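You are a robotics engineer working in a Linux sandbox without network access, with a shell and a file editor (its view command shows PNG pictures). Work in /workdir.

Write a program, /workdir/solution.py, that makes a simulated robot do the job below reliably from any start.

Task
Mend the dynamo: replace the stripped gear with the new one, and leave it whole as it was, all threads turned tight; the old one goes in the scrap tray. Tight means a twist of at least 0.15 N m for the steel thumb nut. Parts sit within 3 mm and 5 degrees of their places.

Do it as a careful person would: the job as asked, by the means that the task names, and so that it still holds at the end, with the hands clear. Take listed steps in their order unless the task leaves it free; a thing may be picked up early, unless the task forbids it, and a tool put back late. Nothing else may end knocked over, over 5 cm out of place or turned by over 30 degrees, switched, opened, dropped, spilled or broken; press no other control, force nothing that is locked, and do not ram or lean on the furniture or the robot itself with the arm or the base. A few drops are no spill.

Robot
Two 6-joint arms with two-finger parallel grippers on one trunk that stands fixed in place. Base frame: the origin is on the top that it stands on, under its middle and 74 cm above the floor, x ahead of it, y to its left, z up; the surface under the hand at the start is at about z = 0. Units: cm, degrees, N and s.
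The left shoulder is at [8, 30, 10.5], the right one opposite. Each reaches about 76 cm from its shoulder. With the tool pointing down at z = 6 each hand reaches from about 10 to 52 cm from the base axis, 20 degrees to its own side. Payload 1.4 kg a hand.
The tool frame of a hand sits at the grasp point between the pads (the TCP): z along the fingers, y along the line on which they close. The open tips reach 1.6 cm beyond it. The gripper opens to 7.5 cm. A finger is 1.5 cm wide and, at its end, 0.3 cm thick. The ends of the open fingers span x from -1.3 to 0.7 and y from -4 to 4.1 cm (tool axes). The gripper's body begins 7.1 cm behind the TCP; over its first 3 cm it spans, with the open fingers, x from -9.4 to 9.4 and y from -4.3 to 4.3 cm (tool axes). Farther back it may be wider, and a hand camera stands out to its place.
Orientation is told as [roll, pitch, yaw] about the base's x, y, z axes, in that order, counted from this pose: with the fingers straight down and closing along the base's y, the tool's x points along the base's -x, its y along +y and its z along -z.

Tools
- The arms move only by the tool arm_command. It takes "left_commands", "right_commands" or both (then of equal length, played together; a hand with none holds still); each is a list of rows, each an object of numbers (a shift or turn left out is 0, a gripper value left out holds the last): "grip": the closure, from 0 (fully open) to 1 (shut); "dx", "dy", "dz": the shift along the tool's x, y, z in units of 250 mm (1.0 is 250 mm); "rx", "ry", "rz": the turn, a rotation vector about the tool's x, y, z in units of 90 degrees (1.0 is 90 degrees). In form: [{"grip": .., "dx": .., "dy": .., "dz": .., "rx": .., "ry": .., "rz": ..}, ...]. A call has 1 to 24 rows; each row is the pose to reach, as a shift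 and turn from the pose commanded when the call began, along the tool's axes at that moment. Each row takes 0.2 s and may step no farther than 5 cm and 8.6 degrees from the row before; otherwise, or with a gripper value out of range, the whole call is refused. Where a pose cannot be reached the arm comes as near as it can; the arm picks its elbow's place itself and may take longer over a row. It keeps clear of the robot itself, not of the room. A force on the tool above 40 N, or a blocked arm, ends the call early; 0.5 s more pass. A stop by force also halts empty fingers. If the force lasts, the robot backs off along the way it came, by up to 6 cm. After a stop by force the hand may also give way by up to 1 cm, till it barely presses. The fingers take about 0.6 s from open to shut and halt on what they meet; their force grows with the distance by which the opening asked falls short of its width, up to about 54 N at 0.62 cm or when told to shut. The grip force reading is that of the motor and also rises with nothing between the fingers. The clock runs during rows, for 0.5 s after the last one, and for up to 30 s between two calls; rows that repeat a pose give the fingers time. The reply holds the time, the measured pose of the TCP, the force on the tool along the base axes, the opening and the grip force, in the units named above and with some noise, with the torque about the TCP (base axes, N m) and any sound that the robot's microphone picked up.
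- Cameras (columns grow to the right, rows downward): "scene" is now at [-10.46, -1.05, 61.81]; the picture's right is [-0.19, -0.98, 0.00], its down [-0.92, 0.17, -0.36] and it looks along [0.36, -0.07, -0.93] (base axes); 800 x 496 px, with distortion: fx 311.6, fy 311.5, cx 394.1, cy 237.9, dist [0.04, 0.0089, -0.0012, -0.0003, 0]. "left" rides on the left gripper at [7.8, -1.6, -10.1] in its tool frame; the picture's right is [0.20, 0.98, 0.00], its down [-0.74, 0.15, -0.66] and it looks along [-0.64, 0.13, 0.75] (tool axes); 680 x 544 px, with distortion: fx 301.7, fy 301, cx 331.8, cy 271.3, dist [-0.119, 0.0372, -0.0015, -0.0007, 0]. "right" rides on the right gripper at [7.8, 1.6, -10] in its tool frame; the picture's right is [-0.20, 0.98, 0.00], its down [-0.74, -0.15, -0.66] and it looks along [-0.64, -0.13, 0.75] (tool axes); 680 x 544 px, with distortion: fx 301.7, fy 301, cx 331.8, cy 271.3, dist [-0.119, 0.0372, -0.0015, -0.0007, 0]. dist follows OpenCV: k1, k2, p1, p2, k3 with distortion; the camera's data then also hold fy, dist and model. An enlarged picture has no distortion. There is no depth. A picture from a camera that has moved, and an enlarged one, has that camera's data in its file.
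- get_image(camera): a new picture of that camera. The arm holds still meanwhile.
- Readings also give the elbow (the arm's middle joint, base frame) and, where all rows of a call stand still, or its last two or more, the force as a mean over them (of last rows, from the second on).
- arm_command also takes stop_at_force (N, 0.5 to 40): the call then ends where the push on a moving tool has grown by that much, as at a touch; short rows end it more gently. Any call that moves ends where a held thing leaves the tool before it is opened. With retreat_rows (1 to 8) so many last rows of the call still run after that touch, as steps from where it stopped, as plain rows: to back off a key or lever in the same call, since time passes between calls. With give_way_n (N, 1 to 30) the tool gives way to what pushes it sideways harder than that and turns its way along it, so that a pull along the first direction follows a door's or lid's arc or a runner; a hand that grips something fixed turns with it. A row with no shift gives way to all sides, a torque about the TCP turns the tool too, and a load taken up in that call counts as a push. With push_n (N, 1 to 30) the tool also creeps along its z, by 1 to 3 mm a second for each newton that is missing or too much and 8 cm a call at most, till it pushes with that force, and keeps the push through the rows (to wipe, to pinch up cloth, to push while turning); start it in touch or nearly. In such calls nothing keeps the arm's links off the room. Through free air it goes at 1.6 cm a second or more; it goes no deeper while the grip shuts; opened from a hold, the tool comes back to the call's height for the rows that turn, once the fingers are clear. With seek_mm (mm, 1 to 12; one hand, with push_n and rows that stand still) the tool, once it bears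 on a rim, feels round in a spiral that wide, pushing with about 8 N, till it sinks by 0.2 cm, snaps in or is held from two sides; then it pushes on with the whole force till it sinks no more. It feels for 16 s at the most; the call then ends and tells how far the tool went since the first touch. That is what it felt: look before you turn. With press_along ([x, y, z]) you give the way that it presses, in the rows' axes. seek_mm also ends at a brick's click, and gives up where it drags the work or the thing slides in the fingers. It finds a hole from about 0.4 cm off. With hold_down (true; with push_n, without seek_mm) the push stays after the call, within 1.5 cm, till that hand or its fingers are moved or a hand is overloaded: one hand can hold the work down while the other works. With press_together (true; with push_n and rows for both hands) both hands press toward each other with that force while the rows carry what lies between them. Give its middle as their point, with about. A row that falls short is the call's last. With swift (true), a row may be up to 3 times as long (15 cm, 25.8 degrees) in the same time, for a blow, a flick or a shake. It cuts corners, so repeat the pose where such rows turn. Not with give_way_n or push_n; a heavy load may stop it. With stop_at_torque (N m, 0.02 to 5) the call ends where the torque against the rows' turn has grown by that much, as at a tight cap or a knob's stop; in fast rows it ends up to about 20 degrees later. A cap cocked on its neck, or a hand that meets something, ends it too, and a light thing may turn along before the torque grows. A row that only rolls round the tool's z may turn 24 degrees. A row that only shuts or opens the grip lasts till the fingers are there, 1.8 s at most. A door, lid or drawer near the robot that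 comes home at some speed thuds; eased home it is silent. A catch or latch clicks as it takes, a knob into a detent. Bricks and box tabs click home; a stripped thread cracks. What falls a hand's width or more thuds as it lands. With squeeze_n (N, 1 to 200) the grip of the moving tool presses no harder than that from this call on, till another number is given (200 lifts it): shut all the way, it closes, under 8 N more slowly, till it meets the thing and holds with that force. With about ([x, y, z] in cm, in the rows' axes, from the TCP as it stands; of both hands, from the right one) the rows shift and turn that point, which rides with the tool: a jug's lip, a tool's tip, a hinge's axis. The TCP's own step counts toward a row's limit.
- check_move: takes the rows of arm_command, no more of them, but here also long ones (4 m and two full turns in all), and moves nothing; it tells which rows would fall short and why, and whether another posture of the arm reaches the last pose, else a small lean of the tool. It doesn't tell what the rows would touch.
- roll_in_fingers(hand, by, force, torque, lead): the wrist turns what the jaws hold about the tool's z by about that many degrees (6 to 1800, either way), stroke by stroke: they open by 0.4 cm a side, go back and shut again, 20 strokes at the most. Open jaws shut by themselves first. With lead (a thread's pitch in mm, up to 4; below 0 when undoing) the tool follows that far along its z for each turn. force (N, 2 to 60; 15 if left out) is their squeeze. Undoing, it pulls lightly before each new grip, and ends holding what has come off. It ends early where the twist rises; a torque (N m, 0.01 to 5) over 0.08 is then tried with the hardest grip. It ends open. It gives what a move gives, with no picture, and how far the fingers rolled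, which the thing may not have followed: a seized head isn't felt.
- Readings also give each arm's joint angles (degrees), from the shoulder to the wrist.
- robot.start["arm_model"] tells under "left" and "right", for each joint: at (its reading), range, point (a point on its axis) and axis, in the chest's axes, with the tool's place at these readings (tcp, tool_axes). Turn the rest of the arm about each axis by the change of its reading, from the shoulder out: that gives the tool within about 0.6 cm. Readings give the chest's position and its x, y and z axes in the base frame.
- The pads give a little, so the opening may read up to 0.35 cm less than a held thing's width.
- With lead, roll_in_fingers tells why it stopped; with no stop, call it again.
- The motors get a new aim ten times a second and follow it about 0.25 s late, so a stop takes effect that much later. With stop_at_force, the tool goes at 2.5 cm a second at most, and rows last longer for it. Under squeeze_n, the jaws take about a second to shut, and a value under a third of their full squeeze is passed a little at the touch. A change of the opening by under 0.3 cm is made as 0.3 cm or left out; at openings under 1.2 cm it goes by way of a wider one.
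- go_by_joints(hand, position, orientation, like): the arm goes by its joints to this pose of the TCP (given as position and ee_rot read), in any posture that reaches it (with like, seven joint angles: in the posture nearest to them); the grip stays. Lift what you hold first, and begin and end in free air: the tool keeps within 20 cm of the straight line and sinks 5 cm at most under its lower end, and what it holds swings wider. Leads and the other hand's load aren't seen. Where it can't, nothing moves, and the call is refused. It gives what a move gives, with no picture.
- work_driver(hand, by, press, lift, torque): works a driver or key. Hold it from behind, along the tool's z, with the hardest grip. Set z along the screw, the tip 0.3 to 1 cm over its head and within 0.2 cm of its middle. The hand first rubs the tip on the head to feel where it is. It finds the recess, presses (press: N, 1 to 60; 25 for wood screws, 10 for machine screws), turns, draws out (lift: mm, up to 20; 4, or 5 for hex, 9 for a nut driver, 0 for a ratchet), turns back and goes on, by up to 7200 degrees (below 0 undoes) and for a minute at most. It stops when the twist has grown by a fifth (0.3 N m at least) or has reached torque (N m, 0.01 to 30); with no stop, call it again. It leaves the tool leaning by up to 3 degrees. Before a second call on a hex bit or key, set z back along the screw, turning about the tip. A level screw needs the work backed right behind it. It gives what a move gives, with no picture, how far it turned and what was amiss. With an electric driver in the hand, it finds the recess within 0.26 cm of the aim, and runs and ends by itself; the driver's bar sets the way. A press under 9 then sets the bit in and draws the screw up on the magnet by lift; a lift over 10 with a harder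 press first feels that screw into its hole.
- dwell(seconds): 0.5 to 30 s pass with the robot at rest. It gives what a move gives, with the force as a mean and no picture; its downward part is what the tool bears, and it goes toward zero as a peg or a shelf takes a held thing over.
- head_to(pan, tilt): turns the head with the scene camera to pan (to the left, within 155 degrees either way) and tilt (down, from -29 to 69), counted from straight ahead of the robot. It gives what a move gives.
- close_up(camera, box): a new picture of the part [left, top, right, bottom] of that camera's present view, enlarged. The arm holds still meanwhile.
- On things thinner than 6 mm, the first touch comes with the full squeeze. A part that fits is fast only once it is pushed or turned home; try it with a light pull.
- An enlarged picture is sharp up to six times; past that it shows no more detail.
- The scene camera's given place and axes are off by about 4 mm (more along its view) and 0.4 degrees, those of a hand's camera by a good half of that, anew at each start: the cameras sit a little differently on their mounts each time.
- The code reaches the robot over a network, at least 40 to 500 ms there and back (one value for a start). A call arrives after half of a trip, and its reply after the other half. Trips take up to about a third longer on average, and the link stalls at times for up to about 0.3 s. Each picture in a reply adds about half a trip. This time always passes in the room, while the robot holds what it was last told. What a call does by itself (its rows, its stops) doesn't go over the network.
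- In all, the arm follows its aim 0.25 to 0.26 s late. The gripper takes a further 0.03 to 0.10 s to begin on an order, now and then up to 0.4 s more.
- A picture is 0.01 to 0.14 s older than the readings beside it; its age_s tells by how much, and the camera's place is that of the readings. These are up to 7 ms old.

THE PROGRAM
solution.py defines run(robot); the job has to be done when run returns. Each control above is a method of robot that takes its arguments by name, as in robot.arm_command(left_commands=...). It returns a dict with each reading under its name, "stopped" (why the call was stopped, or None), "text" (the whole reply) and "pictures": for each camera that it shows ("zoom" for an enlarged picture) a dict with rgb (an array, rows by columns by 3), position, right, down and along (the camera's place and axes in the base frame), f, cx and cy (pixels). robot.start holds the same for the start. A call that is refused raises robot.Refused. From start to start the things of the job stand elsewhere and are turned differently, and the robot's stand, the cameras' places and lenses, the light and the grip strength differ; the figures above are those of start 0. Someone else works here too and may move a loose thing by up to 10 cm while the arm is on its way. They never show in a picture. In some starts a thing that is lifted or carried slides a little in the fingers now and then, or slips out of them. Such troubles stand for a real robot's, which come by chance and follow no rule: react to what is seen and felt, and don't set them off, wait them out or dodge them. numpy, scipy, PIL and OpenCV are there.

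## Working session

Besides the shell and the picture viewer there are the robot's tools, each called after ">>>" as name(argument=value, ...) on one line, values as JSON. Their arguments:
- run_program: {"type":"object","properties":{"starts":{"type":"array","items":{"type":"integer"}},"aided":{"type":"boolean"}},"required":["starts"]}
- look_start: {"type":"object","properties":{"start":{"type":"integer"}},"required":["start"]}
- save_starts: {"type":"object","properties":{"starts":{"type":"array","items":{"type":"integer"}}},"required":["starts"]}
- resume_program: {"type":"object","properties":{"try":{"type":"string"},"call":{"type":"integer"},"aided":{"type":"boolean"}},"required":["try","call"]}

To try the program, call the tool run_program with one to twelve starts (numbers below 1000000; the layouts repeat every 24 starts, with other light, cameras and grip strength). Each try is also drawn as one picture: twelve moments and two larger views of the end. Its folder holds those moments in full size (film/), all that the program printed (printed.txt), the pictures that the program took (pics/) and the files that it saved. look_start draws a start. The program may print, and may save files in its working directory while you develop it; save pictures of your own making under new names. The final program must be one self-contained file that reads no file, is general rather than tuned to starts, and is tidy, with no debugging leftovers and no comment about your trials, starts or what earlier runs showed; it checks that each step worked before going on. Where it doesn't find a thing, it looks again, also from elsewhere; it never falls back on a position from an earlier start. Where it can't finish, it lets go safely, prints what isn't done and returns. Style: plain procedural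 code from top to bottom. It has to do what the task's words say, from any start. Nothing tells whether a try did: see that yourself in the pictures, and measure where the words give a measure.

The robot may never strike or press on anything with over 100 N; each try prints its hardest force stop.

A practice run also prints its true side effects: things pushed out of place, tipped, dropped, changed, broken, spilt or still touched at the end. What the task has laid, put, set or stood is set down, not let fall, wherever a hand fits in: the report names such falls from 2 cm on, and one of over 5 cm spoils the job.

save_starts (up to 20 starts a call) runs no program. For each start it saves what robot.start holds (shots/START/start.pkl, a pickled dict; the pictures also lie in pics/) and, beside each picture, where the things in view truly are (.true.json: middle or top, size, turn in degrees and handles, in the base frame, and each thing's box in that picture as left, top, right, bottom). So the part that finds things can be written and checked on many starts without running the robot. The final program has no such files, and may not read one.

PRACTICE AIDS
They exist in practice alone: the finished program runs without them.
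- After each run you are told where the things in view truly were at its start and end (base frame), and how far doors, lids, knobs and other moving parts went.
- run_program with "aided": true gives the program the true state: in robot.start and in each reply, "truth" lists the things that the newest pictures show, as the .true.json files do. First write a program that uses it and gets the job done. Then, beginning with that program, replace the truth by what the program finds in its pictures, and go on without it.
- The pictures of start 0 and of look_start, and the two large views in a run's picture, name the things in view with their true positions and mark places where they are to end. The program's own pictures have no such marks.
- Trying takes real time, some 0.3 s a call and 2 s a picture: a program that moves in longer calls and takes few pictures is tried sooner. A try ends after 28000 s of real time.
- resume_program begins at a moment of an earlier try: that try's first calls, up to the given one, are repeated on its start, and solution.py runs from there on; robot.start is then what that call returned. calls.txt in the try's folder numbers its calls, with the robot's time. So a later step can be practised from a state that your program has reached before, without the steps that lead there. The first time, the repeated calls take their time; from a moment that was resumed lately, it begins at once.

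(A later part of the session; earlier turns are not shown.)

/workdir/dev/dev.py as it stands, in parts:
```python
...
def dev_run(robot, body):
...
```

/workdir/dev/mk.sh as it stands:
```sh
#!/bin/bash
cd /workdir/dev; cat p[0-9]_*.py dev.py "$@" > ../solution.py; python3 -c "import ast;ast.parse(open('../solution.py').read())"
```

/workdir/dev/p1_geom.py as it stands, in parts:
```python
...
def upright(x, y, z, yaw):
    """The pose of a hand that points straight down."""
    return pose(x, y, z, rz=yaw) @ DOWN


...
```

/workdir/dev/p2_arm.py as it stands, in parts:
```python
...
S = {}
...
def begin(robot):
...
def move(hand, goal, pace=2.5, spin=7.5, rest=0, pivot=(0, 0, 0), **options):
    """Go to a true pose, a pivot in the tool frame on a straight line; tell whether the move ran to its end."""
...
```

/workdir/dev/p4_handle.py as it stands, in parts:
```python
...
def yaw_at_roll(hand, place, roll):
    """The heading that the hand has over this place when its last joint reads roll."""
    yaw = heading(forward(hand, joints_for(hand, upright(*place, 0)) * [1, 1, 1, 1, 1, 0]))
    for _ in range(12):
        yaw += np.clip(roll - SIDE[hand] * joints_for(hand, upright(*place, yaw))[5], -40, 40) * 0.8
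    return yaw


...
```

```bash
cd /workdir/dev; cat p4_handle.py
```

```text
# ---------------------------------------------------------------- handling parts

STUD = {'left': -10.0, 'right': 10.0}
ALONG = {'left': 0.0, 'right': 180.0}
SHAFT, PIN, LAST_GEAR = -3.48, 1.56, 4.5
PITCH, NUT_SEAT, NUT_OFF = 0.1, 6.45, 7.09
TRAVEL = 12.5
SWERVE = [pose(z=-0.4), pose(0.45, 0, -0.7, 1, 0, 2), pose(0, 0.45, -0.7, 0, 1, 2), pose(z=-0.6), pose(z=-0.3), np.eye(4)]


def home_of(hand, name):
    """A part's place in the dynamo's frame."""
    return {'knob': pose(SHAFT, 0, 6.65), 'bar': pose(0, 0, 5.98), 'nut': pose(STUD[hand], 0, NUT_SEAT)}.get(name, pose(PIN, 0, 4.0))


def over(u, v, z, yaw):
    return dynamo() @ upright(u, v, z, yaw)


def rest_pose(hand):
    return upright(21, 30 * SIDE[hand], 13, 0)


def rise(hand, z=TRAVEL, **options):
    goal = true_pose(hand)
    goal[2, 3] = z
    return move(hand, goal, **options)


def go(hand, goal, height=TRAVEL):
    """Up, across at a safe height and carefully down."""
    here = true_pose(hand)
    if np.linalg.norm(goal[:2, 3] - here[:2, 3]) > 1.5 or abs(wrap(heading(goal) - heading(here))) > 20:
        if here[2, 3] < height - 0.5:
            rise(hand, height)
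        above = pose(z=max(height - goal[2, 3], 0)) @ goal
        for station in way_round(hand, here, above) + [above] * int(goal[2, 3] < height - 0.5):
            move(hand, station)
    move(hand, goal)


def retire(hand):
    go(hand, rest_pose(hand))


def lower(hand, goal, force=6):
    """Go down the last bit slowly, till the goal or till something is met."""
    for _ in range(3):
        before = true_pose(hand)[2, 3]
        arrived = move(hand, goal, pace=0.15, stop_at_force=force)
        left = true_pose(hand)[2, 3] - goal[2, 3]
        trace('  lower', left.round(2), S['read'][hand + '_force'], arrived)
        if arrived or left < 0.5 or before - true_pose(hand)[2, 3] < 0.15:
            return


def settle(hand, aim, near=0.12):
    """Bring the open hand down to a pose that is given in the dynamo's frame, by looking and correcting."""
    for _ in range(8):
        look(hand)
        goal = dynamo() @ aim
        error = numbers(inv(true_pose(hand)) @ goal)
        trace('  settle', error.round(2))
        if np.hypot(*error[:2]) < near and abs(error[2]) < 1.5 * near and np.linalg.norm(error[3:]) < 1.2:
            return
        if np.hypot(*error[:2]) > (1.5 if error[2] > 1.5 else 0.7):
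            above = pose(z=max(10.5, aim[2, 3] + 2) - aim[2, 3]) @ goal
            rise(hand, max(above[2, 3], true_pose(hand)[2, 3]))
            go(hand, above, above[2, 3])
        elif error[2] > 1:
            move(hand, goal, pace=0.5, stop_at_force=15)
        else:
            move(hand, goal, rest=1)
            if np.linalg.norm(error[:3]) < 2.5 * near:
                return
    if np.linalg.norm(error[:3]) > 0.5:
        raise Trouble(f'the {hand} hand does not get to its place on the dynamo')


def grip(hand, name, force=None):
    if abs(shut(hand, force or PARTS[name]['force']) - PARTS[name]['width']) < 0.25:
        S['held'][hand], S['span'][hand] = name, opening(hand)
    trace('  grip', name, opening(hand), S['read'][hand + '_finger_force'])
    return S['held'][hand] == name


def let_go(hand, name):
    S['held'][hand] = None
    set_opening(hand, PARTS[name]['width'] + 1.8)


def leave(hand, name):
    """Let go and lift the open fingers clear."""
    let_go(hand, name)
    rise(hand, max(11, true_pose(hand)[2, 3]))


def grasp_yaws(hand, name, thing):
    """The hand's headings for taking up a part or setting it down, the best first."""
    if name == 'bar':
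        return heading(thing) + np.array([0, 180])
    u, v, _ = carry(inv(dynamo()), thing[:3, 3])
    away = np.array([u - np.clip(u, -11.5, 11.5), v])
    distance, bearing = from_foot(hand, thing[:3, 3])
    turns = np.array([0, 30, -30, 60, -60, 90, -90, 120, -120, 180, 15, -15])
    if np.linalg.norm(away) < 6:
        yaw = heading(dynamo()) + np.degrees(np.arctan2(away[1], away[0]))
        turns = np.array([0, 30, -30, 180, 150, 210, 60, -60, 90, -90])
    elif name == 'knob':
        yaw = heading(thing)
    else:
        yaw = bearing + (45 * SIDE[hand] if distance < 18 else 0)
    if name == 'knob':
        yaw += wrap(heading(thing) - yaw, 30)
    return yaw + turns * SIDE[hand]


def along_axis(thing, height, yaw):
    """The pose of a hand that points down a thing's axis, at a height above its foot."""
    lean = np.cross([0, 0, 1], thing[:3, 2]) * (lean_of(thing) > 3)
    return pose(*thing[:3, 3], *np.degrees(lean)) @ upright(0, 0, height, yaw)


def trespass(T):
    """By how many steps of 2 cm the gripper's body reaches into the room behind the work, where the leaflet leans."""
    x, y, z = carry(T, [[x, y, -7.1] for x in (-9.4, 9.4) for y in (-4.3, 4.3)]).T
    return np.max((x - 30 - 0.36 * z) * (np.abs(y) < 30), initial=0) // 2


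def best_grasp(hand, name, grasps):
    for grasp in sorted(grasps, key=trespass):
        if reachable(hand, grasp):
            return grasp
    raise Trouble(f'the {name} is out of reach')


def grasp_pose(hand, name, thing):
    return best_grasp(hand, name, [along_axis(thing, PARTS[name]['tips'] + TIP, yaw) for yaw in grasp_yaws(hand, name, thing)])


def viewpoints(hand, name, near):
    """Poses from which the hand's camera sees a place: from straight above, then from round about."""
    views = []
    for shift in ((0, 0), (-7, 0), (6, 0), (0, -9), (0, 9), (-7, -9), (-7, 9)):
        x, y = near[:2, 3] + shift
        distance, bearing = from_foot(hand, np.array([np.clip(x, 12 if abs(y) < 18 else 0, 26 if abs(y) < 39 else 40), y]))
        place = carry(pose(*FOOT[hand], rz=bearing), [np.clip(distance, 15, 42), 0, TRAVEL])
        for yaw in [*grasp_yaws(hand, name, near), bearing]:
            q = joints_for(hand, upright(*place, yaw))
            if joint_margin(q) > -6 and abs(q[5]) < 108:
                views.append(upright(*place, yaw))
                break
    return views


def find(hand, name):
    """Look for an upright part where it was last known to be and round about; give its pose, or None."""
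    for view in viewpoints(hand, name, S['place'][hand, name]):
        go(hand, view)
        pic = picture(hand)
        sight_case(hand, pic)
        found = spot(hand, pic, name, S['place'][hand, name])
        if found is not None:
            S['place'][hand, name] = found
            return found
    return None


def inspect(hand, name, near):
    """Look at a place from three sides for a part in any attitude; give a score and the pose of its waist."""
    place, views = viewpoints(hand, name, near)[0][:3, 3], []
    point = np.r_[near[:2, 3], 5.5 if on_case(near[:3, 3]) else 1.5]
    for roll in np.array([-95, 0, 95]) * (1 if backward(hand, read_pose(hand))[5] * SIDE[hand] < 0 else -1):
        go(hand, upright(*place, yaw_at_roll(hand, place, roll)))
        sight_case(hand, picture(hand))
        views.append(edge_view(hand, name, point))
    score, waist = best_pose(views, name, near)
    others = [T for (owner, other), T in S['place'].items() if other == name and owner != hand]
    others += [dynamo() @ pose(u) for u in {'nut': [-STUD[hand]], 'old gear': [LAST_GEAR]}.get(name, [])]
    trace('inspect', name, round(score, 2), waist[:3, 3].round(2), round(lean_of(waist)), truth_near(name, waist)); keep(hand, name, near, views, score, waist)
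    return score * all(np.linalg.norm((waist - T)[:2, 3]) > 1 for T in others), waist


def search(hand, name):
    """Look for a fallen part where it fell, and then at the likeliest places round about; give the pose of its waist."""
    near = S['place'][hand, name]
    tried, fits = [near], [inspect(hand, name, near)]
    for view in viewpoints(hand, name, near) * 2:
        if fits[-1][0] > 0.12 or len(fits) > 5:
            break
        go(hand, view)
        found = [(score, T) for score, T in patches(hand, picture(hand), name, near, 22)
                 if all(np.linalg.norm((T - U)[:2, 3]) > 3 for U in tried) and (T[0, 3] < 32 or abs(T[1, 3]) > 29)]
        if found:
            tried.append(max(found, key=lambda patch: patch[0])[1])
            fits.append(inspect(hand, name, tried[-1]))
    score, waist = max(fits, key=lambda fit: fit[0])
    if score < 0.05:
        raise Trouble(f'the {name} is not to be found')
    return waist


def footprint(length, width):
    return lambda u, v: share((np.abs(u) < length / 2) & (np.abs(v) < width / 2) | (np.hypot(u, v) < 4.2))


def bare_place(hand, length, width, liked, yaws):
    """A pose on the bare table beside an arm with so much room about it, near the place liked; y counts outward."""
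    s, bare = SIDE[hand], False
    for x, y, yaw, enough in ((25, 44, 90, 0.98), (28, 46, -45, 0.96), (19, 44, 60, 0.94), (28, 41, 90, 0.9)):
        go(hand, upright(x, s * y, TRAVEL, s * yaw))
        grid, colour, seen = plan_view(picture(hand), hand_camera(hand), 0, (5, s * 46 - 16), (50, s * 46 + 16), 0.25)
        bare |= is_bare(colour) & seen
        reach = np.linalg.norm(grid[..., :2] - FOOT[hand], axis=-1)
        bias = -0.003 * np.linalg.norm(grid[..., :2] * [1, s] - liked, axis=-1) - ((reach < 19) | (reach > 32) | (s * grid[..., 1] < 40))
        score, place = best_places(grid, bare, 14, footprint(length, width), s * np.array(yaws), bias=bias)[0]
        trace('bare', length, round(score, 3), numbers(place).round(1))
        if score > enough:
            return place
    raise Trouble('there is no room on the table to lay a part down')


def most_tilt(name, waist):
    """How far a hand that holds a part on the table can tilt and keep its body clear."""
    return 34.5 + 4.6 * max(waist_height(name, waist), 0.9)


def across_waist(hand, name, waist, bench):
    """A grasp across a round part's waist; on the bench it leans the way the part does, so as to turn it far."""
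    lean, azimuth = lean_of(waist), np.degrees(np.arctan2(waist[1, 2], waist[0, 2]))
    liked = grasp_yaws(hand, name, waist)[0] if bench is None else heading(bench)
    yaws = azimuth + np.array([0, 180, 90, -90][:4 if abs(lean - 90) < 30 and bench is None else 2])
    grasps = []
    for yaw in sorted(liked + np.arange(-180, 180, 30) if lean > 165 or lean < 15 else yaws, key=lambda yaw: abs(wrap(yaw - liked))):
        tilt = min(most_tilt(name, waist), lean / 2) * (bench is not None and abs(wrap(yaw - liked)) < 25)
        height = max(0.55 + 0.01 * tilt - waist_height(name, waist), 0)
        grasps.append(pose(*waist[:3, 3] + [0, 0, height], rz=yaw) @ pose(ry=tilt if abs(wrap(yaw - azimuth)) < 90 else -tilt)
                      @ upright(0, 0, TIP - 0.45, 0))
    return best_grasp(hand, name, grasps)


def turn_up(hand, name, waist, bench):
    """Take a round part by its waist and set it down nearer to upright on a bare stretch of the table, the bench;
    give the bench's pose."""
    if bench is not None and np.linalg.norm((waist - bench)[:2, 3]) > 4:
        bench = None
    grasp = across_waist(hand, name, waist, bench)
    set_opening(hand, 4.2 if name == 'nut' else 6.4)
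    go(hand, pose(z=3.5) @ grasp)
    view = edge_view(hand, name, waist[:3, 3])
    seen = likely_poses([view], name, waist[:3, 3], [pose(*-waist[:3, 3]) @ waist], [(waist[2, 3], [0])], 0.8)
    trace('  closer', (seen[0] - waist)[:3, 3].round(2), numbers(grasp @ DOWN).round(1))
    grasp = seen[0] @ inv(waist) @ grasp
    move(hand, pose(z=1.2) @ grasp, pace=0.5, stop_at_force=15)
    lower(hand, grasp, 10)
    if shut(hand, PARTS[name]['force']) < 0.4:
        trace('  missed')
        return bench
    S['held'][hand], S['span'][hand] = name, opening(hand)
    held = inv(true_pose(hand)) @ seen[0]
    trace('  took', opening(hand), numbers(held).round(1))
    rise(hand, grasp[2, 3] + 2, pace=0.7)
    if bench is None:
        bench = bare_place(hand, 0, 0, (26, 44), [0])
        bench = bench @ pose(rz=from_foot(hand, bench[:3, 3])[1] - 75 * SIDE[hand])
    options = [bench @ pose(ry=tilt) @ DOWN @ held for tilt in np.arange(-48, 49, 2)]
    options = [T for T in options if lean_of(T @ inv(held) @ DOWN) < most_tilt(name, T)]
    goal = min(options, key=lambda T: min(lean_of(T), 110) + 0.05 * lean_of(T @ inv(held) @ DOWN))
    goal[:3, 3] = bench[:3, 3] + [0, 0, waist_height(name, goal)]
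    trace('  set at', round(lean_of(goal)), numbers(goal @ inv(held) @ DOWN).round(1))
    go(hand, pose(z=2) @ goal @ inv(held), min(true_pose(hand)[2, 3] + 2, TRAVEL))
    lower(hand, pose(z=-0.9) @ goal @ inv(held))
    S['held'][hand], S['place'][hand, name] = None, bench
    set_opening(hand, min(opening(hand) + 1.8, 7.5))
    rise(hand, 8)
    return bench


def find_fallen(hand, name, askew):
    """Find a part in any attitude; stand it upright if it is not, or if it is thought askew. Give the pose of its foot."""
    bench = None
    S['fallen'].add((hand, name))
    set_opening(hand, 7.5)
    for _ in range(7):
        waist = search(hand, name)
        S['place'][hand, name] = along_axis(waist, 0, heading(waist) if name == 'bar' else 0) @ DOWN @ pose(z=-SOLIDS[name]['waist'])
        if name == 'bar' or lean_of(waist) < 25 and not askew:
            return S['place'][hand, name]
        S['place'][hand, name] = pose(*waist[:3, 3])
        bench, askew = turn_up(hand, name, waist, bench), False
    raise Trouble(f'the {name} could not be turned upright')


def pick(hand, name):
    """Take up a part that lies about; give its pose in the tool frame."""
    for attempt in range(6):
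        near = None if (hand, name) in S['fallen'] else find(hand, name)
        if near is None:
            near = find_fallen(hand, name, attempt % 2)
        let_go(hand, name)
        grasp = grasp_pose(hand, name, near)
        go(hand, grasp @ pose(z=-4.0))
        doubt = 0.6 if (hand, name) in S['fallen'] else 0.2
        found = spot_closely(hand, name, near, np.arange(-doubt, doubt + 0.1, 0.2))
        if found is None:
            continue
        x, y, z, _, _, turn = numbers(inv(near) @ found)
        found = near @ pose(x, y, np.clip(z, -doubt, doubt), rz=turn)
        grasp = found @ pose(rz=0 if name in ('bar', 'knob') else -turn) @ inv(near) @ grasp
        S['place'][hand, name] = found
        move(hand, grasp @ pose(z=-1.0), pace=0.5, stop_at_force=15)
        lower(hand, grasp, 10)
        if grip(hand, name):
            rise(hand, grasp[2, 3] + 2, pace=0.7)
            held = in_hand(hand, name, inv(grasp) @ found)
            if held is not None:
                S['fallen'].discard((hand, name))
                return held
            lower(hand, grasp)
        leave(hand, name)
    raise Trouble(f'the {name} could not be taken up')


def set_down(hand, name, place, goal):
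    """Lower what is held till it stands at a place, and let go; goal is the hand's pose then."""
    go(hand, pose(z=1.2) @ goal, min(true_pose(hand)[2, 3], TRAVEL))
    lower(hand, pose(z=-0.45) @ goal)
    leave(hand, name)
    S['place'][hand, name] = place


def back_to_front(held):
    return abs(heading(DOWN @ held)) > 90


def pass_with_bar(held, goal):
    """Carry the bar lengthwise through the gap in front of the left arm's foot."""
    rise('left', 11)
    start, turn = true_pose('left')[1, 3], 180 * back_to_front(held)
    gates = [upright(22.5, 22, 11, turn - 90), upright(24, 39, 11, turn - 65)]
    for gate in gates if goal[1, 3] > start else gates[::-1]:
        if min(start, goal[1, 3]) - 2 < gate[1, 3] < max(start, goal[1, 3]) + 2:
            move('left', gate)


def part_pose(hand, held):
    return inv(dynamo()) @ true_pose(hand) @ held


def still_held(hand, name, held):
    """Measure anew how a part sits in the hand."""
    found = in_hand(hand, name, held)
    if found is None:
        send(hand, [np.eye(4)] * 3)
        found = in_hand(hand, name, held)
    return held if found is None else found


def hover(hand, name, held, target):
    """Hold a part at a pose in the dynamo's frame. As the joints stick, each correction ends on the same path."""
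    holes = [[u, 0, 0] for u in (STUD.values() if name == 'bar' else [0])]
    for _ in range(3):
        look(hand)
        goal = dynamo() @ target @ inv(held)
        if np.linalg.norm(goal[:2, 3] - true_pose(hand)[:2, 3]) < 1.5:
            break
        go(hand, pose(z=max(11 - goal[2, 3], 1)) @ goal, 11)
    move(hand, dynamo() @ target @ inv(held), pace=1.2)
    held = still_held(hand, name, held)
    for attempt in range(7):
        step = inv(true_pose(hand)) @ dynamo() @ target @ inv(held)
        if np.linalg.norm(step[:3, 3]) > 1.5 or np.linalg.norm(numbers(step)[3:]) > 5:
            go(hand, dynamo() @ target @ inv(held), 11)
        else:
            send(hand, [step @ swerve for swerve in SWERVE])
        look(hand)
        miss = carry(part_pose(hand, held), holes) - carry(target, holes)
        trace('  hover', miss.round(2).tolist(), numbers(inv(target) @ part_pose(hand, held))[3:].round(1))
        if np.linalg.norm(miss[:, :2], axis=1).max() < 0.05 + 0.01 * attempt:
            break
    return held


def thread_on(hand, name, held, target, depth, deep_enough):
    """Lower a held part over its pin, studs or shaft from a pose just above; give its pose in the hand."""
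    for shift in ((0, 0), (0, 0), (0.08, 0), (-0.08, 0), (0, 0.08), (0, -0.08)):
        held = hover(hand, name, held, pose(*shift) @ target)
        top = true_pose(hand)[2, 3]
        lower(hand, pose(z=target[2, 3] - part_pose(hand, held)[2, 3] - depth) @ true_pose(hand), 8)
        held = still_held(hand, name, held)
        look(hand)
        trace('threaded', name, numbers(part_pose(hand, held)).round(2), S['read'][hand + '_force'])
        if part_pose(hand, held)[2, 3] < deep_enough:
            return held
        rise(hand, top + 0.2, pace=0.5)
    raise Trouble(f'the {name} does not go on')


def yaw_at_roll(hand, place, roll):
    """The heading that the hand has over this place when its last joint reads roll."""
    yaw = heading(forward(hand, joints_for(hand, upright(*place, 0)) * [1, 1, 1, 1, 1, 0]))
    for _ in range(12):
        yaw += np.clip(roll - SIDE[hand] * joints_for(hand, upright(*place, yaw))[5], -40, 40) * 0.8
    return yaw


def stroke_ends(hand):
    """The least and the greatest heading, in the dynamo's frame, that the wrist can take on its nut."""
    place = carry(dynamo(), [STUD[hand], 0, 8.6])
    return [yaw_at_roll(hand, place, roll) - heading(dynamo()) for roll in (-111, 111)]


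def turn_nut(hand, level, yaw, **options):
    """Turn the gripped nut to a heading, following its thread; give its new level, and whether the turn ran to its end."""
    start = winding(hand, true_pose(hand))

    def level_at(T):
        return np.clip(level + PITCH * (winding(hand, T) - start) / 360, NUT_SEAT, NUT_OFF + 0.06)

    height = level_at(over(STUD[hand], 0, 8.6, yaw)) + PARTS['nut']['tips'] + TIP
    arrived = move(hand, over(STUD[hand], 0, height, yaw), **options)
    loosen_dynamo(0.05, 0.25)
    show(hand, f'turned {level_at(true_pose(hand)):.2f}')
    return level_at(true_pose(hand)), arrived


def comes_free(hand, u):
    """Lift what is gripped a little; where the case comes along, go down again."""
    look(hand)
    start, lifted = true_pose(hand)[2, 3], 0.0
    for step in (0.6, 0.6):
        send(hand, [pose(z=-step * f) for f in (0.33, 0.67, 1)])
        lifted += step
        gap = true_pose(hand)[2, 3] - start - case_raised(hand, u)
        trace(f'pulled {lifted} gap {gap:.2f}', S['read'][hand + '_force'])
        if gap < 0.4 * lifted:
            send(hand, [pose(z=lifted * f) for f in (0.33, 0.67, 1)])
            loosen_dynamo(0.1, 0.4)
            return False
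    return True


def seat_level(hand, name):
    """Look from above whether a part is on its stud, pin or shaft; give its foot's level, or None."""
    home = home_of(hand, name)
    for back, turn in ((1.5, 0), (1.5, 35), (3.0, -35)):
        go(hand, dynamo() @ pose(home[0, 3], rz=ALONG[hand] + turn) @ upright(-back, 0, 11.5, 0), 11.5)
        look(hand)
        level = level_on_axis(hand, name, home)
        if level is not None:
            return level
    return None
```

```bash
cd /workdir/dev; cat p5_job.py dev.py inj.py r2.py full.py
```

```text
# ---------------------------------------------------------------- taking apart

def wake(hand):
    """Learn how a hand and its camera truly sit, from its own fingers and from three views of the dynamo."""
    y, z = read_pose(hand)[1:3, 3]
    move(hand, upright(22, y, max(z, 13), 0))
    for turn in (0, 30, -30):
        move(hand, rest_pose(hand) @ pose(rz=turn))
        if fit_mount(hand, picture(hand)):
            break
    else:
        raise Trouble(f'the {hand} camera does not show its fingers')
    for share_of_stud, yaw in ((0.9, -20), (0.5, 25), (0.7, 0)):
        go(hand, over(share_of_stud * STUD[hand], 0, TRAVEL + 0.5, ALONG[hand] + yaw))
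        look(hand)


def take_off(hand, name, level):
    """Grip a part on the dynamo and draw it off upward; give its pose in the tool frame."""
    yaw = 200 if hand == 'right' else 0
    home = home_of(hand, name)
    aim = upright(home[0, 3], 0, level + PARTS[name]['tips'] + TIP, yaw)
    for _ in range(3):
        let_go(hand, name)
        go(hand, over(home[0, 3], 0, 11, yaw), 11)
        settle(hand, aim)
        if not grip(hand, name):
            continue
        rise(hand, aim[2, 3] + 2.2, pace=0.3)
        raised = case_raised(hand, home[0, 3])
        if raised < 0.5 or np.isinf(raised):
            rise(hand, max(11, aim[2, 3] + 3))
            return DOWN @ pose(z=-TIP - PARTS[name]['tips'], rz=-yaw)
        lower(hand, dynamo() @ aim, 20)
    raise Trouble(f'the {name} does not come off')


def grip_nut(hand, level, yaw, force):
    let_go(hand, 'nut')
    aim = upright(STUD[hand], 0, level + PARTS['nut']['tips'] + TIP, yaw)
    if np.linalg.norm((dynamo() @ aim - true_pose(hand))[:3, 3]) < 1:
        move(hand, dynamo() @ aim, pace=1.5, spin=18, swift=True, rest=1)
    else:
        go(hand, over(STUD[hand], 0, 11, yaw), 11)
    settle(hand, aim)
    if not grip(hand, 'nut', force):
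        S['place'][hand, 'nut'] = dynamo() @ home_of(hand, 'nut')
        raise Slipped(f'the {hand} hand has missed its nut')


def undo_nut(hand, level):
    """Unscrew a nut, stroke by stroke, till it lifts off; give its pose in the tool frame."""
    for stroke in range(18):
        first, last = stroke_ends(hand)
        grip_nut(hand, level, first, 200 if stroke == 0 else None)
        level, _ = turn_nut(hand, level, last, spin=10.5, swift=True)
        if level > NUT_OFF - 0.04 and comes_free(hand, STUD[hand]):
            return DOWN @ pose(z=-TIP - PARTS['nut']['tips'])
    raise Trouble('a nut does not come off')


def after_slip(hand, name, slip):
    """Tell of a slip; give the part's level where it has stayed on its stud, pin or shaft."""
    print(slip)
    leave(hand, name)
    away = (S['place'][hand, name] - dynamo() @ home_of(hand, name))[:2, 3]
    level = seat_level(hand, name) if np.linalg.norm(away) < 2.5 else None
    if level is None:
        S['fallen'].add((hand, name))
    return level


def get_hold(hand, name, level):
    if level is None:
        return pick(hand, name)
    return undo_nut(hand, level) if name == 'nut' else take_off(hand, name, level)


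def remove(hand, name, put_away):
    """Take a part off the dynamo and put it away; take it up again where it slips out."""
    level = home_of(hand, name)[2, 3]
    for _ in range(5):
        try:
            if put_away(hand, name, get_hold(hand, name, level)):
                return
            level = None
        except Slipped as slip:
            level = after_slip(hand, name, slip)
    raise Trouble(f'the {name} could not be put away')


def park(hand, name, held):
    """Stand a part at the place chosen for it, a nut on the case beside its stud."""
    place = dynamo() @ pose(0.9 * STUD[hand], 3.2, CASE_HIGH[2]) if name == 'nut' else S['parking']
    if name == 'bar':
        pass_with_bar(held, place)
    if name == 'nut':
        rise(hand, 10.3, pace=0.7)
        look(hand)
    goal = place @ inv(held) if name == 'bar' else grasp_pose(hand, name, place)
    set_down(hand, name, pose(*place[:3, 3], rz=heading(goal @ held)), goal)
    return True


def find_tray(hand):
    near = pose(*(S['tray'] if S['tray'] is not None else rest_pose(hand)[:2, 3]))
    for view in viewpoints(hand, 'old gear', near):
        go(hand, view, 10.5)
        pic = picture(hand)
        S['tray'] = spot_tray(pic, hand_camera(hand))
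        if S['tray'] is not None:
            return pose(*S['tray'], 0.4)
    raise Trouble('the scrap tray is not to be found')


def scrap(hand, name, held):
    """Lay the old gear in the scrap tray; tell whether it is then seen there."""
    place = find_tray(hand)
    for _ in range(3):
        goal = grasp_pose(hand, name, place)
        go(hand, pose(z=4) @ goal, 10.5)
        middle = spot_tray(picture(hand), hand_camera(hand))
        if middle is not None and np.linalg.norm(middle - place[:2, 3]) < 1.5:
            break
        place = find_tray(hand)
    set_down(hand, name, place, goal)
    gear = find(hand, name)
    middle = spot_tray(picture(hand), hand_camera(hand))
    return gear is not None and np.linalg.norm(gear[:2, 3] - (find_tray(hand)[:2, 3] if middle is None else middle)) < 4.5


# ---------------------------------------------------------------- putting together

def put_gear_on(hand, name, held):
    """Set the new gear on its pin with its teeth between those of the large gear."""
    go(hand, over(PIN + 2, 0, 10.5, 0), 10.5)
    look(hand)
    middle = carry(dynamo(), [SHAFT, 0, 4.6])
    pic = enlarged(hand, carry(inv(true_pose(hand)), middle), 9)
    phase, strength = tooth_phase(pic, inv(dynamo()) @ hand_camera(hand), [SHAFT, 0, 4.6], 3.0, 30,
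                                  contrast(pic['soft'][..., 0], pic['soft'][..., 2]))
    trace('phase', round(phase, 1), round(strength, 3))
    held = still_held(hand, name, held)
    base = heading(DOWN @ held)
    held = thread_on(hand, name, held, pose(PIN, 0, 6.0, rz=base + wrap(9 - 1.5 * phase - base, 18)), 2.15, 5.2)
    for turn in (5, -10, 15, -20, 25, -15):
        if part_pose(hand, held)[2, 3] < 4.25:
            break
        move(hand, true_pose(hand) @ held @ pose(rz=turn) @ inv(held), spin=1.5, pivot=held[:3, 3], push_n=4)
        held = still_held(hand, name, held)
        look(hand)
        trace('wiggled', numbers(part_pose(hand, held)).round(2))
    leave(hand, name)


def put_bar_on(hand, name, held):
    if back_to_front(held):
        park(hand, name, held)
        held = pick(hand, name)
    pass_with_bar(held, dynamo())
    go(hand, over(0, 0, 11, -heading(DOWN @ held)), 11)
    thread_on(hand, name, still_held(hand, name, held), pose(0, 0, 7.8), 2.1, 6.25)
    leave(hand, name)


def start_nut(hand, held):
    """Turn a held nut onto its stud till a light pull no longer lifts it off."""
    u = STUD[hand]
    for shift in ((0, 0), (0, 0), (0.08, 0), (-0.08, 0), (0, 0.08), (0, -0.08)):
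        first, last = stroke_ends(hand)
        base = heading(DOWN @ held)
        go(hand, over(u, 0, 10.5, last), 10.5)
        held = hover(hand, 'nut', still_held(hand, 'nut', held), pose(*shift) @ pose(u, 0, 7.4, rz=last + base))
        lower(hand, pose(z=-0.6) @ true_pose(hand), 5)
        for yaw in np.linspace(last, first, 3)[1:]:
            look(hand)
            goal = dynamo() @ pose(u, 0, part_pose(hand, held)[2, 3], rz=yaw + base) @ inv(held)
            move(hand, goal, pivot=held[:3, 3], push_n=4)
            show(hand, 'starting')
        loosen_dynamo(0.05, 0.25)
        send(hand, [np.eye(4)] * 3, push_n=1)
        if not comes_free(hand, u):
            return
    raise Trouble('a nut does not take on its thread')


def draw_clear(hand):
    """Draw this end of the case by its gripped nut a little away, where it stands close to a foot of the robot."""
    for spring in (1.0, 2.0, 3.0, 4.0):
        feet = (ROBOT_FEET - dynamo()[:2, 3]) @ dynamo()[:2, :2]
        feet, core = feet[feet[:, 0] * STUD[hand] > 0], np.array(CASE_HIGH[:2]) - 1
        gap = min(np.clip(feet, -core, core) - feet, key=np.linalg.norm, default=core)
        trace('room', round(np.linalg.norm(gap) - 1, 2))
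        if np.linalg.norm(gap) > 2.1:
            return
        move(hand, pose(*dynamo()[:2, :2] @ ((2.2 + spring) * unit(gap) - gap)) @ true_pose(hand), pace=0.25)
        send(hand, [np.eye(4)] * 2)
        loosen_dynamo(0.6, 3)
        look(hand)


def twist_home(hand):
    """Turn a gripped nut on in small steps; tell whether the twist has come to well above what counts as tight."""
    twists = []
    while len(twists) < 14 and abs(backward(hand, read_pose(hand))[5]) < 114:
        twists.append(send(hand, [pose(rz=3)] * 3)[hand + '_torque'][2])
        if len(twists) > 1 and np.mean(twists[-2:]) > 0.42:
            trace('twists', twists)
            return True
    trace('twists', twists)
    return False


def do_up_nut(hand, level):
    """Screw a started nut down, lightly gripped at first and with the hardest grip near its seat."""
    for _ in range(16):
        first, last = stroke_ends(hand)
        if level > NUT_SEAT + 0.125:
            grip_nut(hand, level, last, None)
            if level < NUT_SEAT + 0.3:
                draw_clear(hand)
            level, _ = turn_nut(hand, level, first, spin=10.5, swift=True)
            continue
        grip_nut(hand, level, last, 200)
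        level, arrived = turn_nut(hand, level, first, stop_at_torque=0.22)
        if not arrived and twist_home(hand):
            return leave(hand, 'nut')
    raise Trouble('a nut does not get tight')


def put_nut_on(hand, name, held):
    start_nut(hand, held)
    do_up_nut(hand, NUT_OFF - 0.09)


def put_knob_on(hand, name, held):
    base = heading(DOWN @ held)
    yaw = 0 if abs(base) < 45 else base + wrap(-base, 30)
    go(hand, over(SHAFT, 0, 11.5, yaw - base), 11.5)
    thread_on(hand, name, still_held(hand, name, held), pose(SHAFT, 0, 7.8, rz=yaw), 0.95, 7.25)
    shut(hand, 200)
    S['heard'] = ''
    for force in (24, 30, 30):
        send(hand, [np.eye(4)] * 10, push_n=force)
        show(hand, 'pushed')
        if 'snap' in S['heard']:
            break
    send(hand, [np.eye(4)] * 6, push_n=2)
    leave(hand, name)


def install(hand, name, put_on):
    """Take up a part and fit it to the dynamo, till it is seen to sit at its place."""
    level, home = None, home_of(hand, name)
    for _ in range(5):
        try:
            put_on(hand, name, get_hold(hand, name, level))
            S['place'][hand, name] = dynamo() @ home
            level = seat_level(hand, name)
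            if level is not None and level < home[2, 3] + 0.2:
                return
        except Slipped as slip:
            level = after_slip(hand, name, slip)
    raise Trouble(f'the {name} could not be brought to its place')


# ---------------------------------------------------------------- the job

def survey():
    pic = prepared(S['robot'].start['pictures']['scene'])
    find_dynamo(pic)
    S['tray'] = spot_tray(pic, camera_pose(pic))
    wake('left')
    S['place']['left', 'new gear'] = pose(*rest_pose('left')[:2, 3], 0.3)
    if find('left', 'new gear') is None:
        raise Trouble('the new gear is not to be found')


def knob_off():
    S['parking'] = bare_place('left', 0, 0, (14, 48), [0])
    remove('left', 'knob', park)


def left_nut_off():
    remove('left', 'nut', park)
    retire('left')


def right_nut_off():
    wake('right')
    remove('right', 'nut', park)
    retire('right')


def bar_off():
    S['parking'] = bare_place('left', 26, 5.6, (31, 44), [-45, -55, -65])
    remove('left', 'bar', park)
    retire('left')


def old_gear_out():
    remove('right', 'old gear', scrap)
    retire('right')


def new_gear_in():
    install('left', 'new gear', put_gear_on)


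def bar_on():
    install('left', 'bar', put_bar_on)


def left_nut_on():
    install('left', 'nut', put_nut_on)
    retire('left')


def right_nut_on():
    install('right', 'nut', put_nut_on)
    retire('right')


def knob_on():
    install('left', 'knob', put_knob_on)
    retire('left')


STEPS = [('finding the dynamo and the new gear', survey), ('taking the knob off', knob_off),
         ('taking the left nut off', left_nut_off), ('taking the right nut off', right_nut_off),
         ('taking the cover bar off', bar_off), ('putting the stripped gear in the scrap tray', old_gear_out),
         ('fitting the new gear', new_gear_in), ('putting the cover bar back', bar_on),
         ('screwing the left nut tight', left_nut_on), ('screwing the right nut tight', right_nut_on),
         ('pressing the knob on', knob_on)]


def stand_down(hand):
    """Set down what the hand still holds, open it and lift it clear."""
    name, S['held'][hand] = S['held'][hand], None
    if name:
        goal = true_pose(hand)
        goal[2, 3] = PARTS[name]['tips'] + TIP - 0.3
        lower(hand, goal)
    set_opening(hand, min(opening(hand) + 1.8, 7.5))
    rise(hand, max(TRAVEL, true_pose(hand)[2, 3]))


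def run(robot):
    begin(robot)
    for done, (_, step) in enumerate(STEPS):
        try:
            step()
        except (Trouble, Slipped, robot.Refused) as trouble:
            print(f'Stopped, as {trouble}. Not done: ' + '; '.join(text for text, _ in STEPS[done:]) + '.')
            for hand in SIDE:
                stand_down(hand)
            return
    print('The dynamo is mended, and the stripped gear lies in the scrap tray.')


import pickle, copy, time as _time, os
np.set_printoptions(linewidth=200, suppress=True, precision=3)
LOG = []
T0=_time.time()
def trace(*a):
    with open('trace.txt', 'a') as f: print(f"[{len(LOG)+S.get('base',0)} {S['read']['time']:.0f}s w{_time.time()-T0:.0f}]", *a, file=f)
def checkpoint(name):
    pickle.dump(({k: v for k, v in S.items() if k != 'robot'}, len(LOG) + S.get('base', 0)), open(f'ck_{name}.pkl', 'wb'))
def relens():
    S.setdefault('place', {})
    if 'lens' not in S: S['lens'] = pickle.load(open('/workdir/shots/0/start.pkl', 'rb'))['pictures']
def restore(robot, path):
    d, n = pickle.load(open(path, 'rb')); S.update(d); S['robot'] = robot; S['base'] = n; relens(); S.setdefault('doubt', {h: arm_cover(h) for h in SIDE}); S.setdefault('span', {}); S.setdefault('fallen', set())
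def restore_log(robot, d, call):
    L = pickle.load(open(d + '/log.pkl', 'rb')); base = next(e['S'].get('base', 0) for _, _, e in L if e.get('S'))
    snap = [e['S'] for _, _, e in L[:call - base + 1] if e.get('S')][-1]
    S.update(snap); S['robot'] = robot; S['base'] = call; relens()
    S['read'] = [e for _, _, e in L[:call - base + 1] if 'left_position' in e][-1]
def show(h, tag=''):
    r = S['read']; extra = [l for l in r['text'].split('\n') if not l.startswith(('right_', 'left_', 'chest', 'head', 'time', 'left joints', 'right joints', 'stops so far'))]
    T = inv(dynamo()) @ true_pose(h)
    trace(tag, 'at', T[:3, 3].round(2), numbers(T @ DOWN)[3:].round(1), 'F', r[h + '_force'], 'T', r[h + '_torque'], 'w', r[h + '_grip_width'], r[h + '_finger_force'], (r['stopped'] or '')[:70], extra or '')
def truth(name, r=None):
    return [(t.get('centre'), t.get('yaw'), t.get('tilt'), t.get('foot_top_z')) for t in (r or LOG[-1][2]).get('truth', []) if t['name'] == name]
class Spy:
    def __init__(self, robot): self._r = robot; self.start = robot.start; self.Refused = robot.Refused
    def __getattr__(self, name):
        f = getattr(self._r, name)
        def call(**kw):
            if len(LOG) > 1200 or _time.time() - T0 > 2700: raise RuntimeError('budget')
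            r = f(**kw)
            e = {k: v for k, v in r.items() if k != 'pictures'}
            e['pics'] = {c: {k: v for k, v in p.items() if k != 'rgb'} for c, p in r.get('pictures', {}).items()}
            e['S'] = copy.deepcopy({k: v for k, v in S.items() if k not in ('robot','lens')}) if e['pics'] else None
            if e['S']: e['S']['read'] = {k: v for k, v in e['S']['read'].items() if k != 'pictures'}
            LOG.append((name, kw, e))
            return r
        return call
def dev_run(robot, body):
    try: body(Spy(robot))
    except Exception as e:
        import traceback
        trace(traceback.format_exc()[-1200:]); print('CRASH', repr(e)[:100])
    finally:
        s = {k: v for k, v in robot.start.items() if k != 'pictures'}
        s['pics'] = {c: {k: v for k, v in p.items() if k != 'rgb'} for c, p in robot.start.get('pictures', {}).items()}; s['S'] = None
        pickle.dump([('start', {}, s)] + LOG, open('log.pkl', 'wb'))
def zoom_at(h,P,w):
    return enlarged(h,carry(inv(true_pose(h))@dynamo(),P),w)
def odd(hand, control, a):
    r = S['read']; st = r.get('stopped') or ''
    expected = ('changed by as much' in st and 'stop_at_force' in a) or 'torque grew' in st
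    extra = [l for l in r['text'].split('\n') if not l.startswith(('right_', 'left_', 'chest', 'head', 'time', 'left joints', 'right joints', 'stops so far', 'stopped', 'hardest press'))]
    if (st and not expected) or extra: trace('ODD', hand, true_pose(hand)[:3, 3].round(1), st[:200], [e[:200] for e in extra], 'w', opening(hand), 'F', r[hand + '_force'])
def steps_from(robot, first=0, last=99):
    import traceback
    for i, (text, step) in list(enumerate(STEPS))[first:last]:
        checkpoint(str(i)); trace('=====', i, text)
        try: step()
        except Exception as e:
            trace(traceback.format_exc()[-900:]); trace('FAILED', i, text, e); print('FAILED', i, text, e)
        else: continue
        for h in SIDE: stand_down(h)
        return
    trace('ALL DONE'); print('ALL DONE')
TN={'knob':'hand knob','nut':'steel thumb nut','bar':'cover bar','new gear':'new gear','old gear':'stripped gear'}
def truth_near(name, T):
    ts=[t for _,_,e in LOG[-6:] for t in e.get('truth',[]) if t['name']==TN[name] and e['pics']]
    if not ts: return None
    t=min(ts[::-1],key=lambda t:np.linalg.norm(np.array(t['centre'][:2])-T[:2,3])); return t['centre'],t['tilt']
def keep(hand,name,near,views,score,waist):
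    pickle.dump(dict(hand=hand,name=name,near=near,views=views,score=score,waist=waist,truth=truth_near(name,waist),state=S['state'],call=len(LOG)+S.get('base',0)),open(f"insp_{len(LOG)+S.get('base',0)}.pkl",'wb'))
INJ={}
_move=move
def move(hand,goal,*a,**kw):
    name=S['held'][hand]; plan=INJ.get((hand,name)); here=true_pose(hand)
    if name and plan and here[2,3]>9.5 and np.linalg.norm(goal[:2,3]-here[:2,3])>1.5 and (hand,name) not in S['fallen']:
        plan[0][0]-=1
        if plan[0][0]<0:
            _,f,tip=plan.pop(0)
            T=pose(rz=(winding(hand,goal)-winding(hand,here))*f)@here; T[:3,3]=here[:3,3]*(1-f)+goal[:3,3]*f
            _move(hand,T)
            if tip: _move(hand,T@pose(ry=tip))
            S['held'][hand]=None; set_opening(hand,PARTS[name]['width']+1.8); send(hand,[np.eye(4)]*3)
            if tip: _move(hand,T)
            S['robot'].get_image(camera=hand)
            trace('INJECTED',hand,name,T[:3,3].round(1),tip,truth_near(name,T))
            S['held'][hand]=name; lose(hand)
    return _move(hand,goal,*a,**kw)
def body(robot):
    begin(robot); rng=np.random.default_rng(int(robot.start['pictures']['scene']['rgb'].sum()))
    keys={1:('left','knob'),2:('left','nut'),3:('right','nut'),4:('left','bar'),5:('right','old gear'),6:('left','new gear'),7:('left','bar'),8:('left','nut'),9:('right','nut'),10:('left','knob')}
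    chosen=rng.choice(list(keys),3,replace=False)
    def wrapped(i,step):
        def f():
            INJ.clear()
            if i in chosen:
                name=keys[i][1]; n={'bar':3,'nut':1}.get(name,2)
                tip=0 if rng.random()<0.4 else rng.choice([-1,1])*(rng.integers(5,15) if name=="bar" else rng.integers(20,40))
                INJ[keys[i]]=[[rng.integers(0,n),rng.uniform(0.1,0.9),tip]]
            step()
        return f
    STEPS[:]=[(t,wrapped(i,s)) for i,(t,s) in enumerate(STEPS)]
    trace('chosen',sorted(chosen)); steps_from(robot)
def run(robot): dev_run(robot,body)
def body(robot):
    begin(robot); steps_from(robot)
def run(robot): dev_run(robot,body)
```

```bash
cd /workdir/dev; mkdir -p old/v035 && cp p[0-9]_*.py old/v035/; cat > tmp.py <<'EOF'
def body(robot):
    begin(robot); hand='left'
    move(hand, upright(25,40,13,0))
    move(hand, upright(25,40,13,yaw_at_roll(hand,[25,40,13],95)))
    print(S['read']['left_joint angles'])
    for rows in ([0.9,1.8],[0.9,1.8,2.15],[0.9,1.8,2.15-4],[2.15],[1.9],[0.5,1,1.5,1.95,2.05-4,2.15-4]):
        print(rows, robot.check_move(left_commands=[dict(rz=r) for r in rows])['text'][:300])
def run(robot): dev_run(robot,body)
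EOF
./mk.sh tmp.py
```

```text
(no output)
```

>>> run_program(starts=[0], aided=true)

```text
start 0: the program ran to its end; ended at 10 s after 8 calls; force stops 0; side effects: none; picture: runs/036_start0/film.png
truly, at the start (base frame, cm): dynamo case middle [19.1, 4.2, 3.6], turned -77.0 degrees; large gear middle [18.4, 7.7, 5.7], turned -77.0 degrees; new gear middle [21.0, 31.0, 1.3], turned 90.0 degrees; cover bar middle [19.1, 4.2, 6.2], turned -77.0 degrees; steel thumb nut middle [16.9, 14.0, 7.2], turned -77.0 degrees; steel thumb nut middle [21.3, -5.5, 7.2], turned -77.0 degrees; hand knob middle [18.4, 7.7, 7.8], turned -77.0 degrees; stripped gear middle [19.6, 2.8, 4.9], turned -68.0 degrees; scrap tray inside top [21.4, -21.1, 0.4], turned -90.0 degrees; spares tray middle [21.0, 31.0, 0.6], turned -90.0 degrees; scrap tray middle [21.4, -21.1, 1.2], turned -90.0 degrees; dynamo leaflet middle [39.5, 0.1, 13.3], turned -91.0 degrees; tape measure middle [65.0, -43.0, 3.3], turned -70.0 degrees; offcut bin middle [62.0, -58.0, 6.3], turned -90.0 degrees; orange t-shirt middle [28.9, 64.7, 3.1], its own corners (two of the hem, then the upper outer ends) [[32.1, 65.8, 0.9], [29.5, 66.5, 0.1], [23.1, 73.3, 0.1], [31.6, 54.7, 0.2]], the middle of its top edge [24.5, 63.0, 0.2], 21% lying open; magnifying glass middle [63.0, 66.0, 0.9], turned -65.0 degrees
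truly, at the end (base frame, cm): dynamo case middle [19.1, 4.2, 3.6], turned -77.0 degrees; large gear middle [18.4, 7.7, 5.7], turned -77.0 degrees; new gear middle [21.0, 31.0, 1.3], turned 90.0 degrees; cover bar middle [19.1, 4.2, 6.2], turned -77.0 degrees; steel thumb nut middle [16.9, 14.0, 7.2], turned -77.0 degrees; steel thumb nut middle [21.3, -5.5, 7.2], turned -77.0 degrees; hand knob middle [18.4, 7.7, 7.8], turned -77.0 degrees; stripped gear middle [19.6, 2.8, 4.9], turned -68.0 degrees; scrap tray inside top [21.4, -21.1, 0.4], turned -90.0 degrees; spares tray middle [21.0, 31.0, 0.6], turned -90.0 degrees; scrap tray middle [21.4, -21.1, 1.2], turned -90.0 degrees; orange t-shirt middle [28.9, 64.7, 3.1], its own corners (two of the hem, then the upper outer ends) [[32.1, 65.8, 0.9], [29.5, 66.5, 0.1], [23.1, 73.3, 0.1], [31.6, 54.7, 0.2]], the middle of its top edge [24.5, 63.0, 0.2], 21% lying open; tape measure middle [65.0, -43.0, 3.3], turned -70.0 degrees; dynamo leaflet middle [39.5, 0.1, 13.3], turned -91.0 degrees; offcut bin middle [62.0, -58.0, 6.3], turned -90.0 degrees
[-39.5, -14.7, 0.0, 116.3, 78.1, 90.2, 94.9]
[0.9, 1.8] every row is in reach
[0.9, 1.8, 2.15] every row is in reach
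[0.9, 1.8, -1.85] left hand would fall short: row 3 (row 3: joint 6 at its end (1 is at the shoulder); short by 0.2 cm and 145.0 degrees; another posture of the arm reaches the last pose)
[2.15] every row is in reach
[1.9] every row is in reach
[0.5, 1, 1.5, 1.95, -1.9500000000000002, -1.85] left hand would fall short: row 5, 6 (row 5: joint 6 at its end (1 is at the shoulder); short by 0.1 cm and 154.0 degrees; another posture of the arm reaches the last pose)
```

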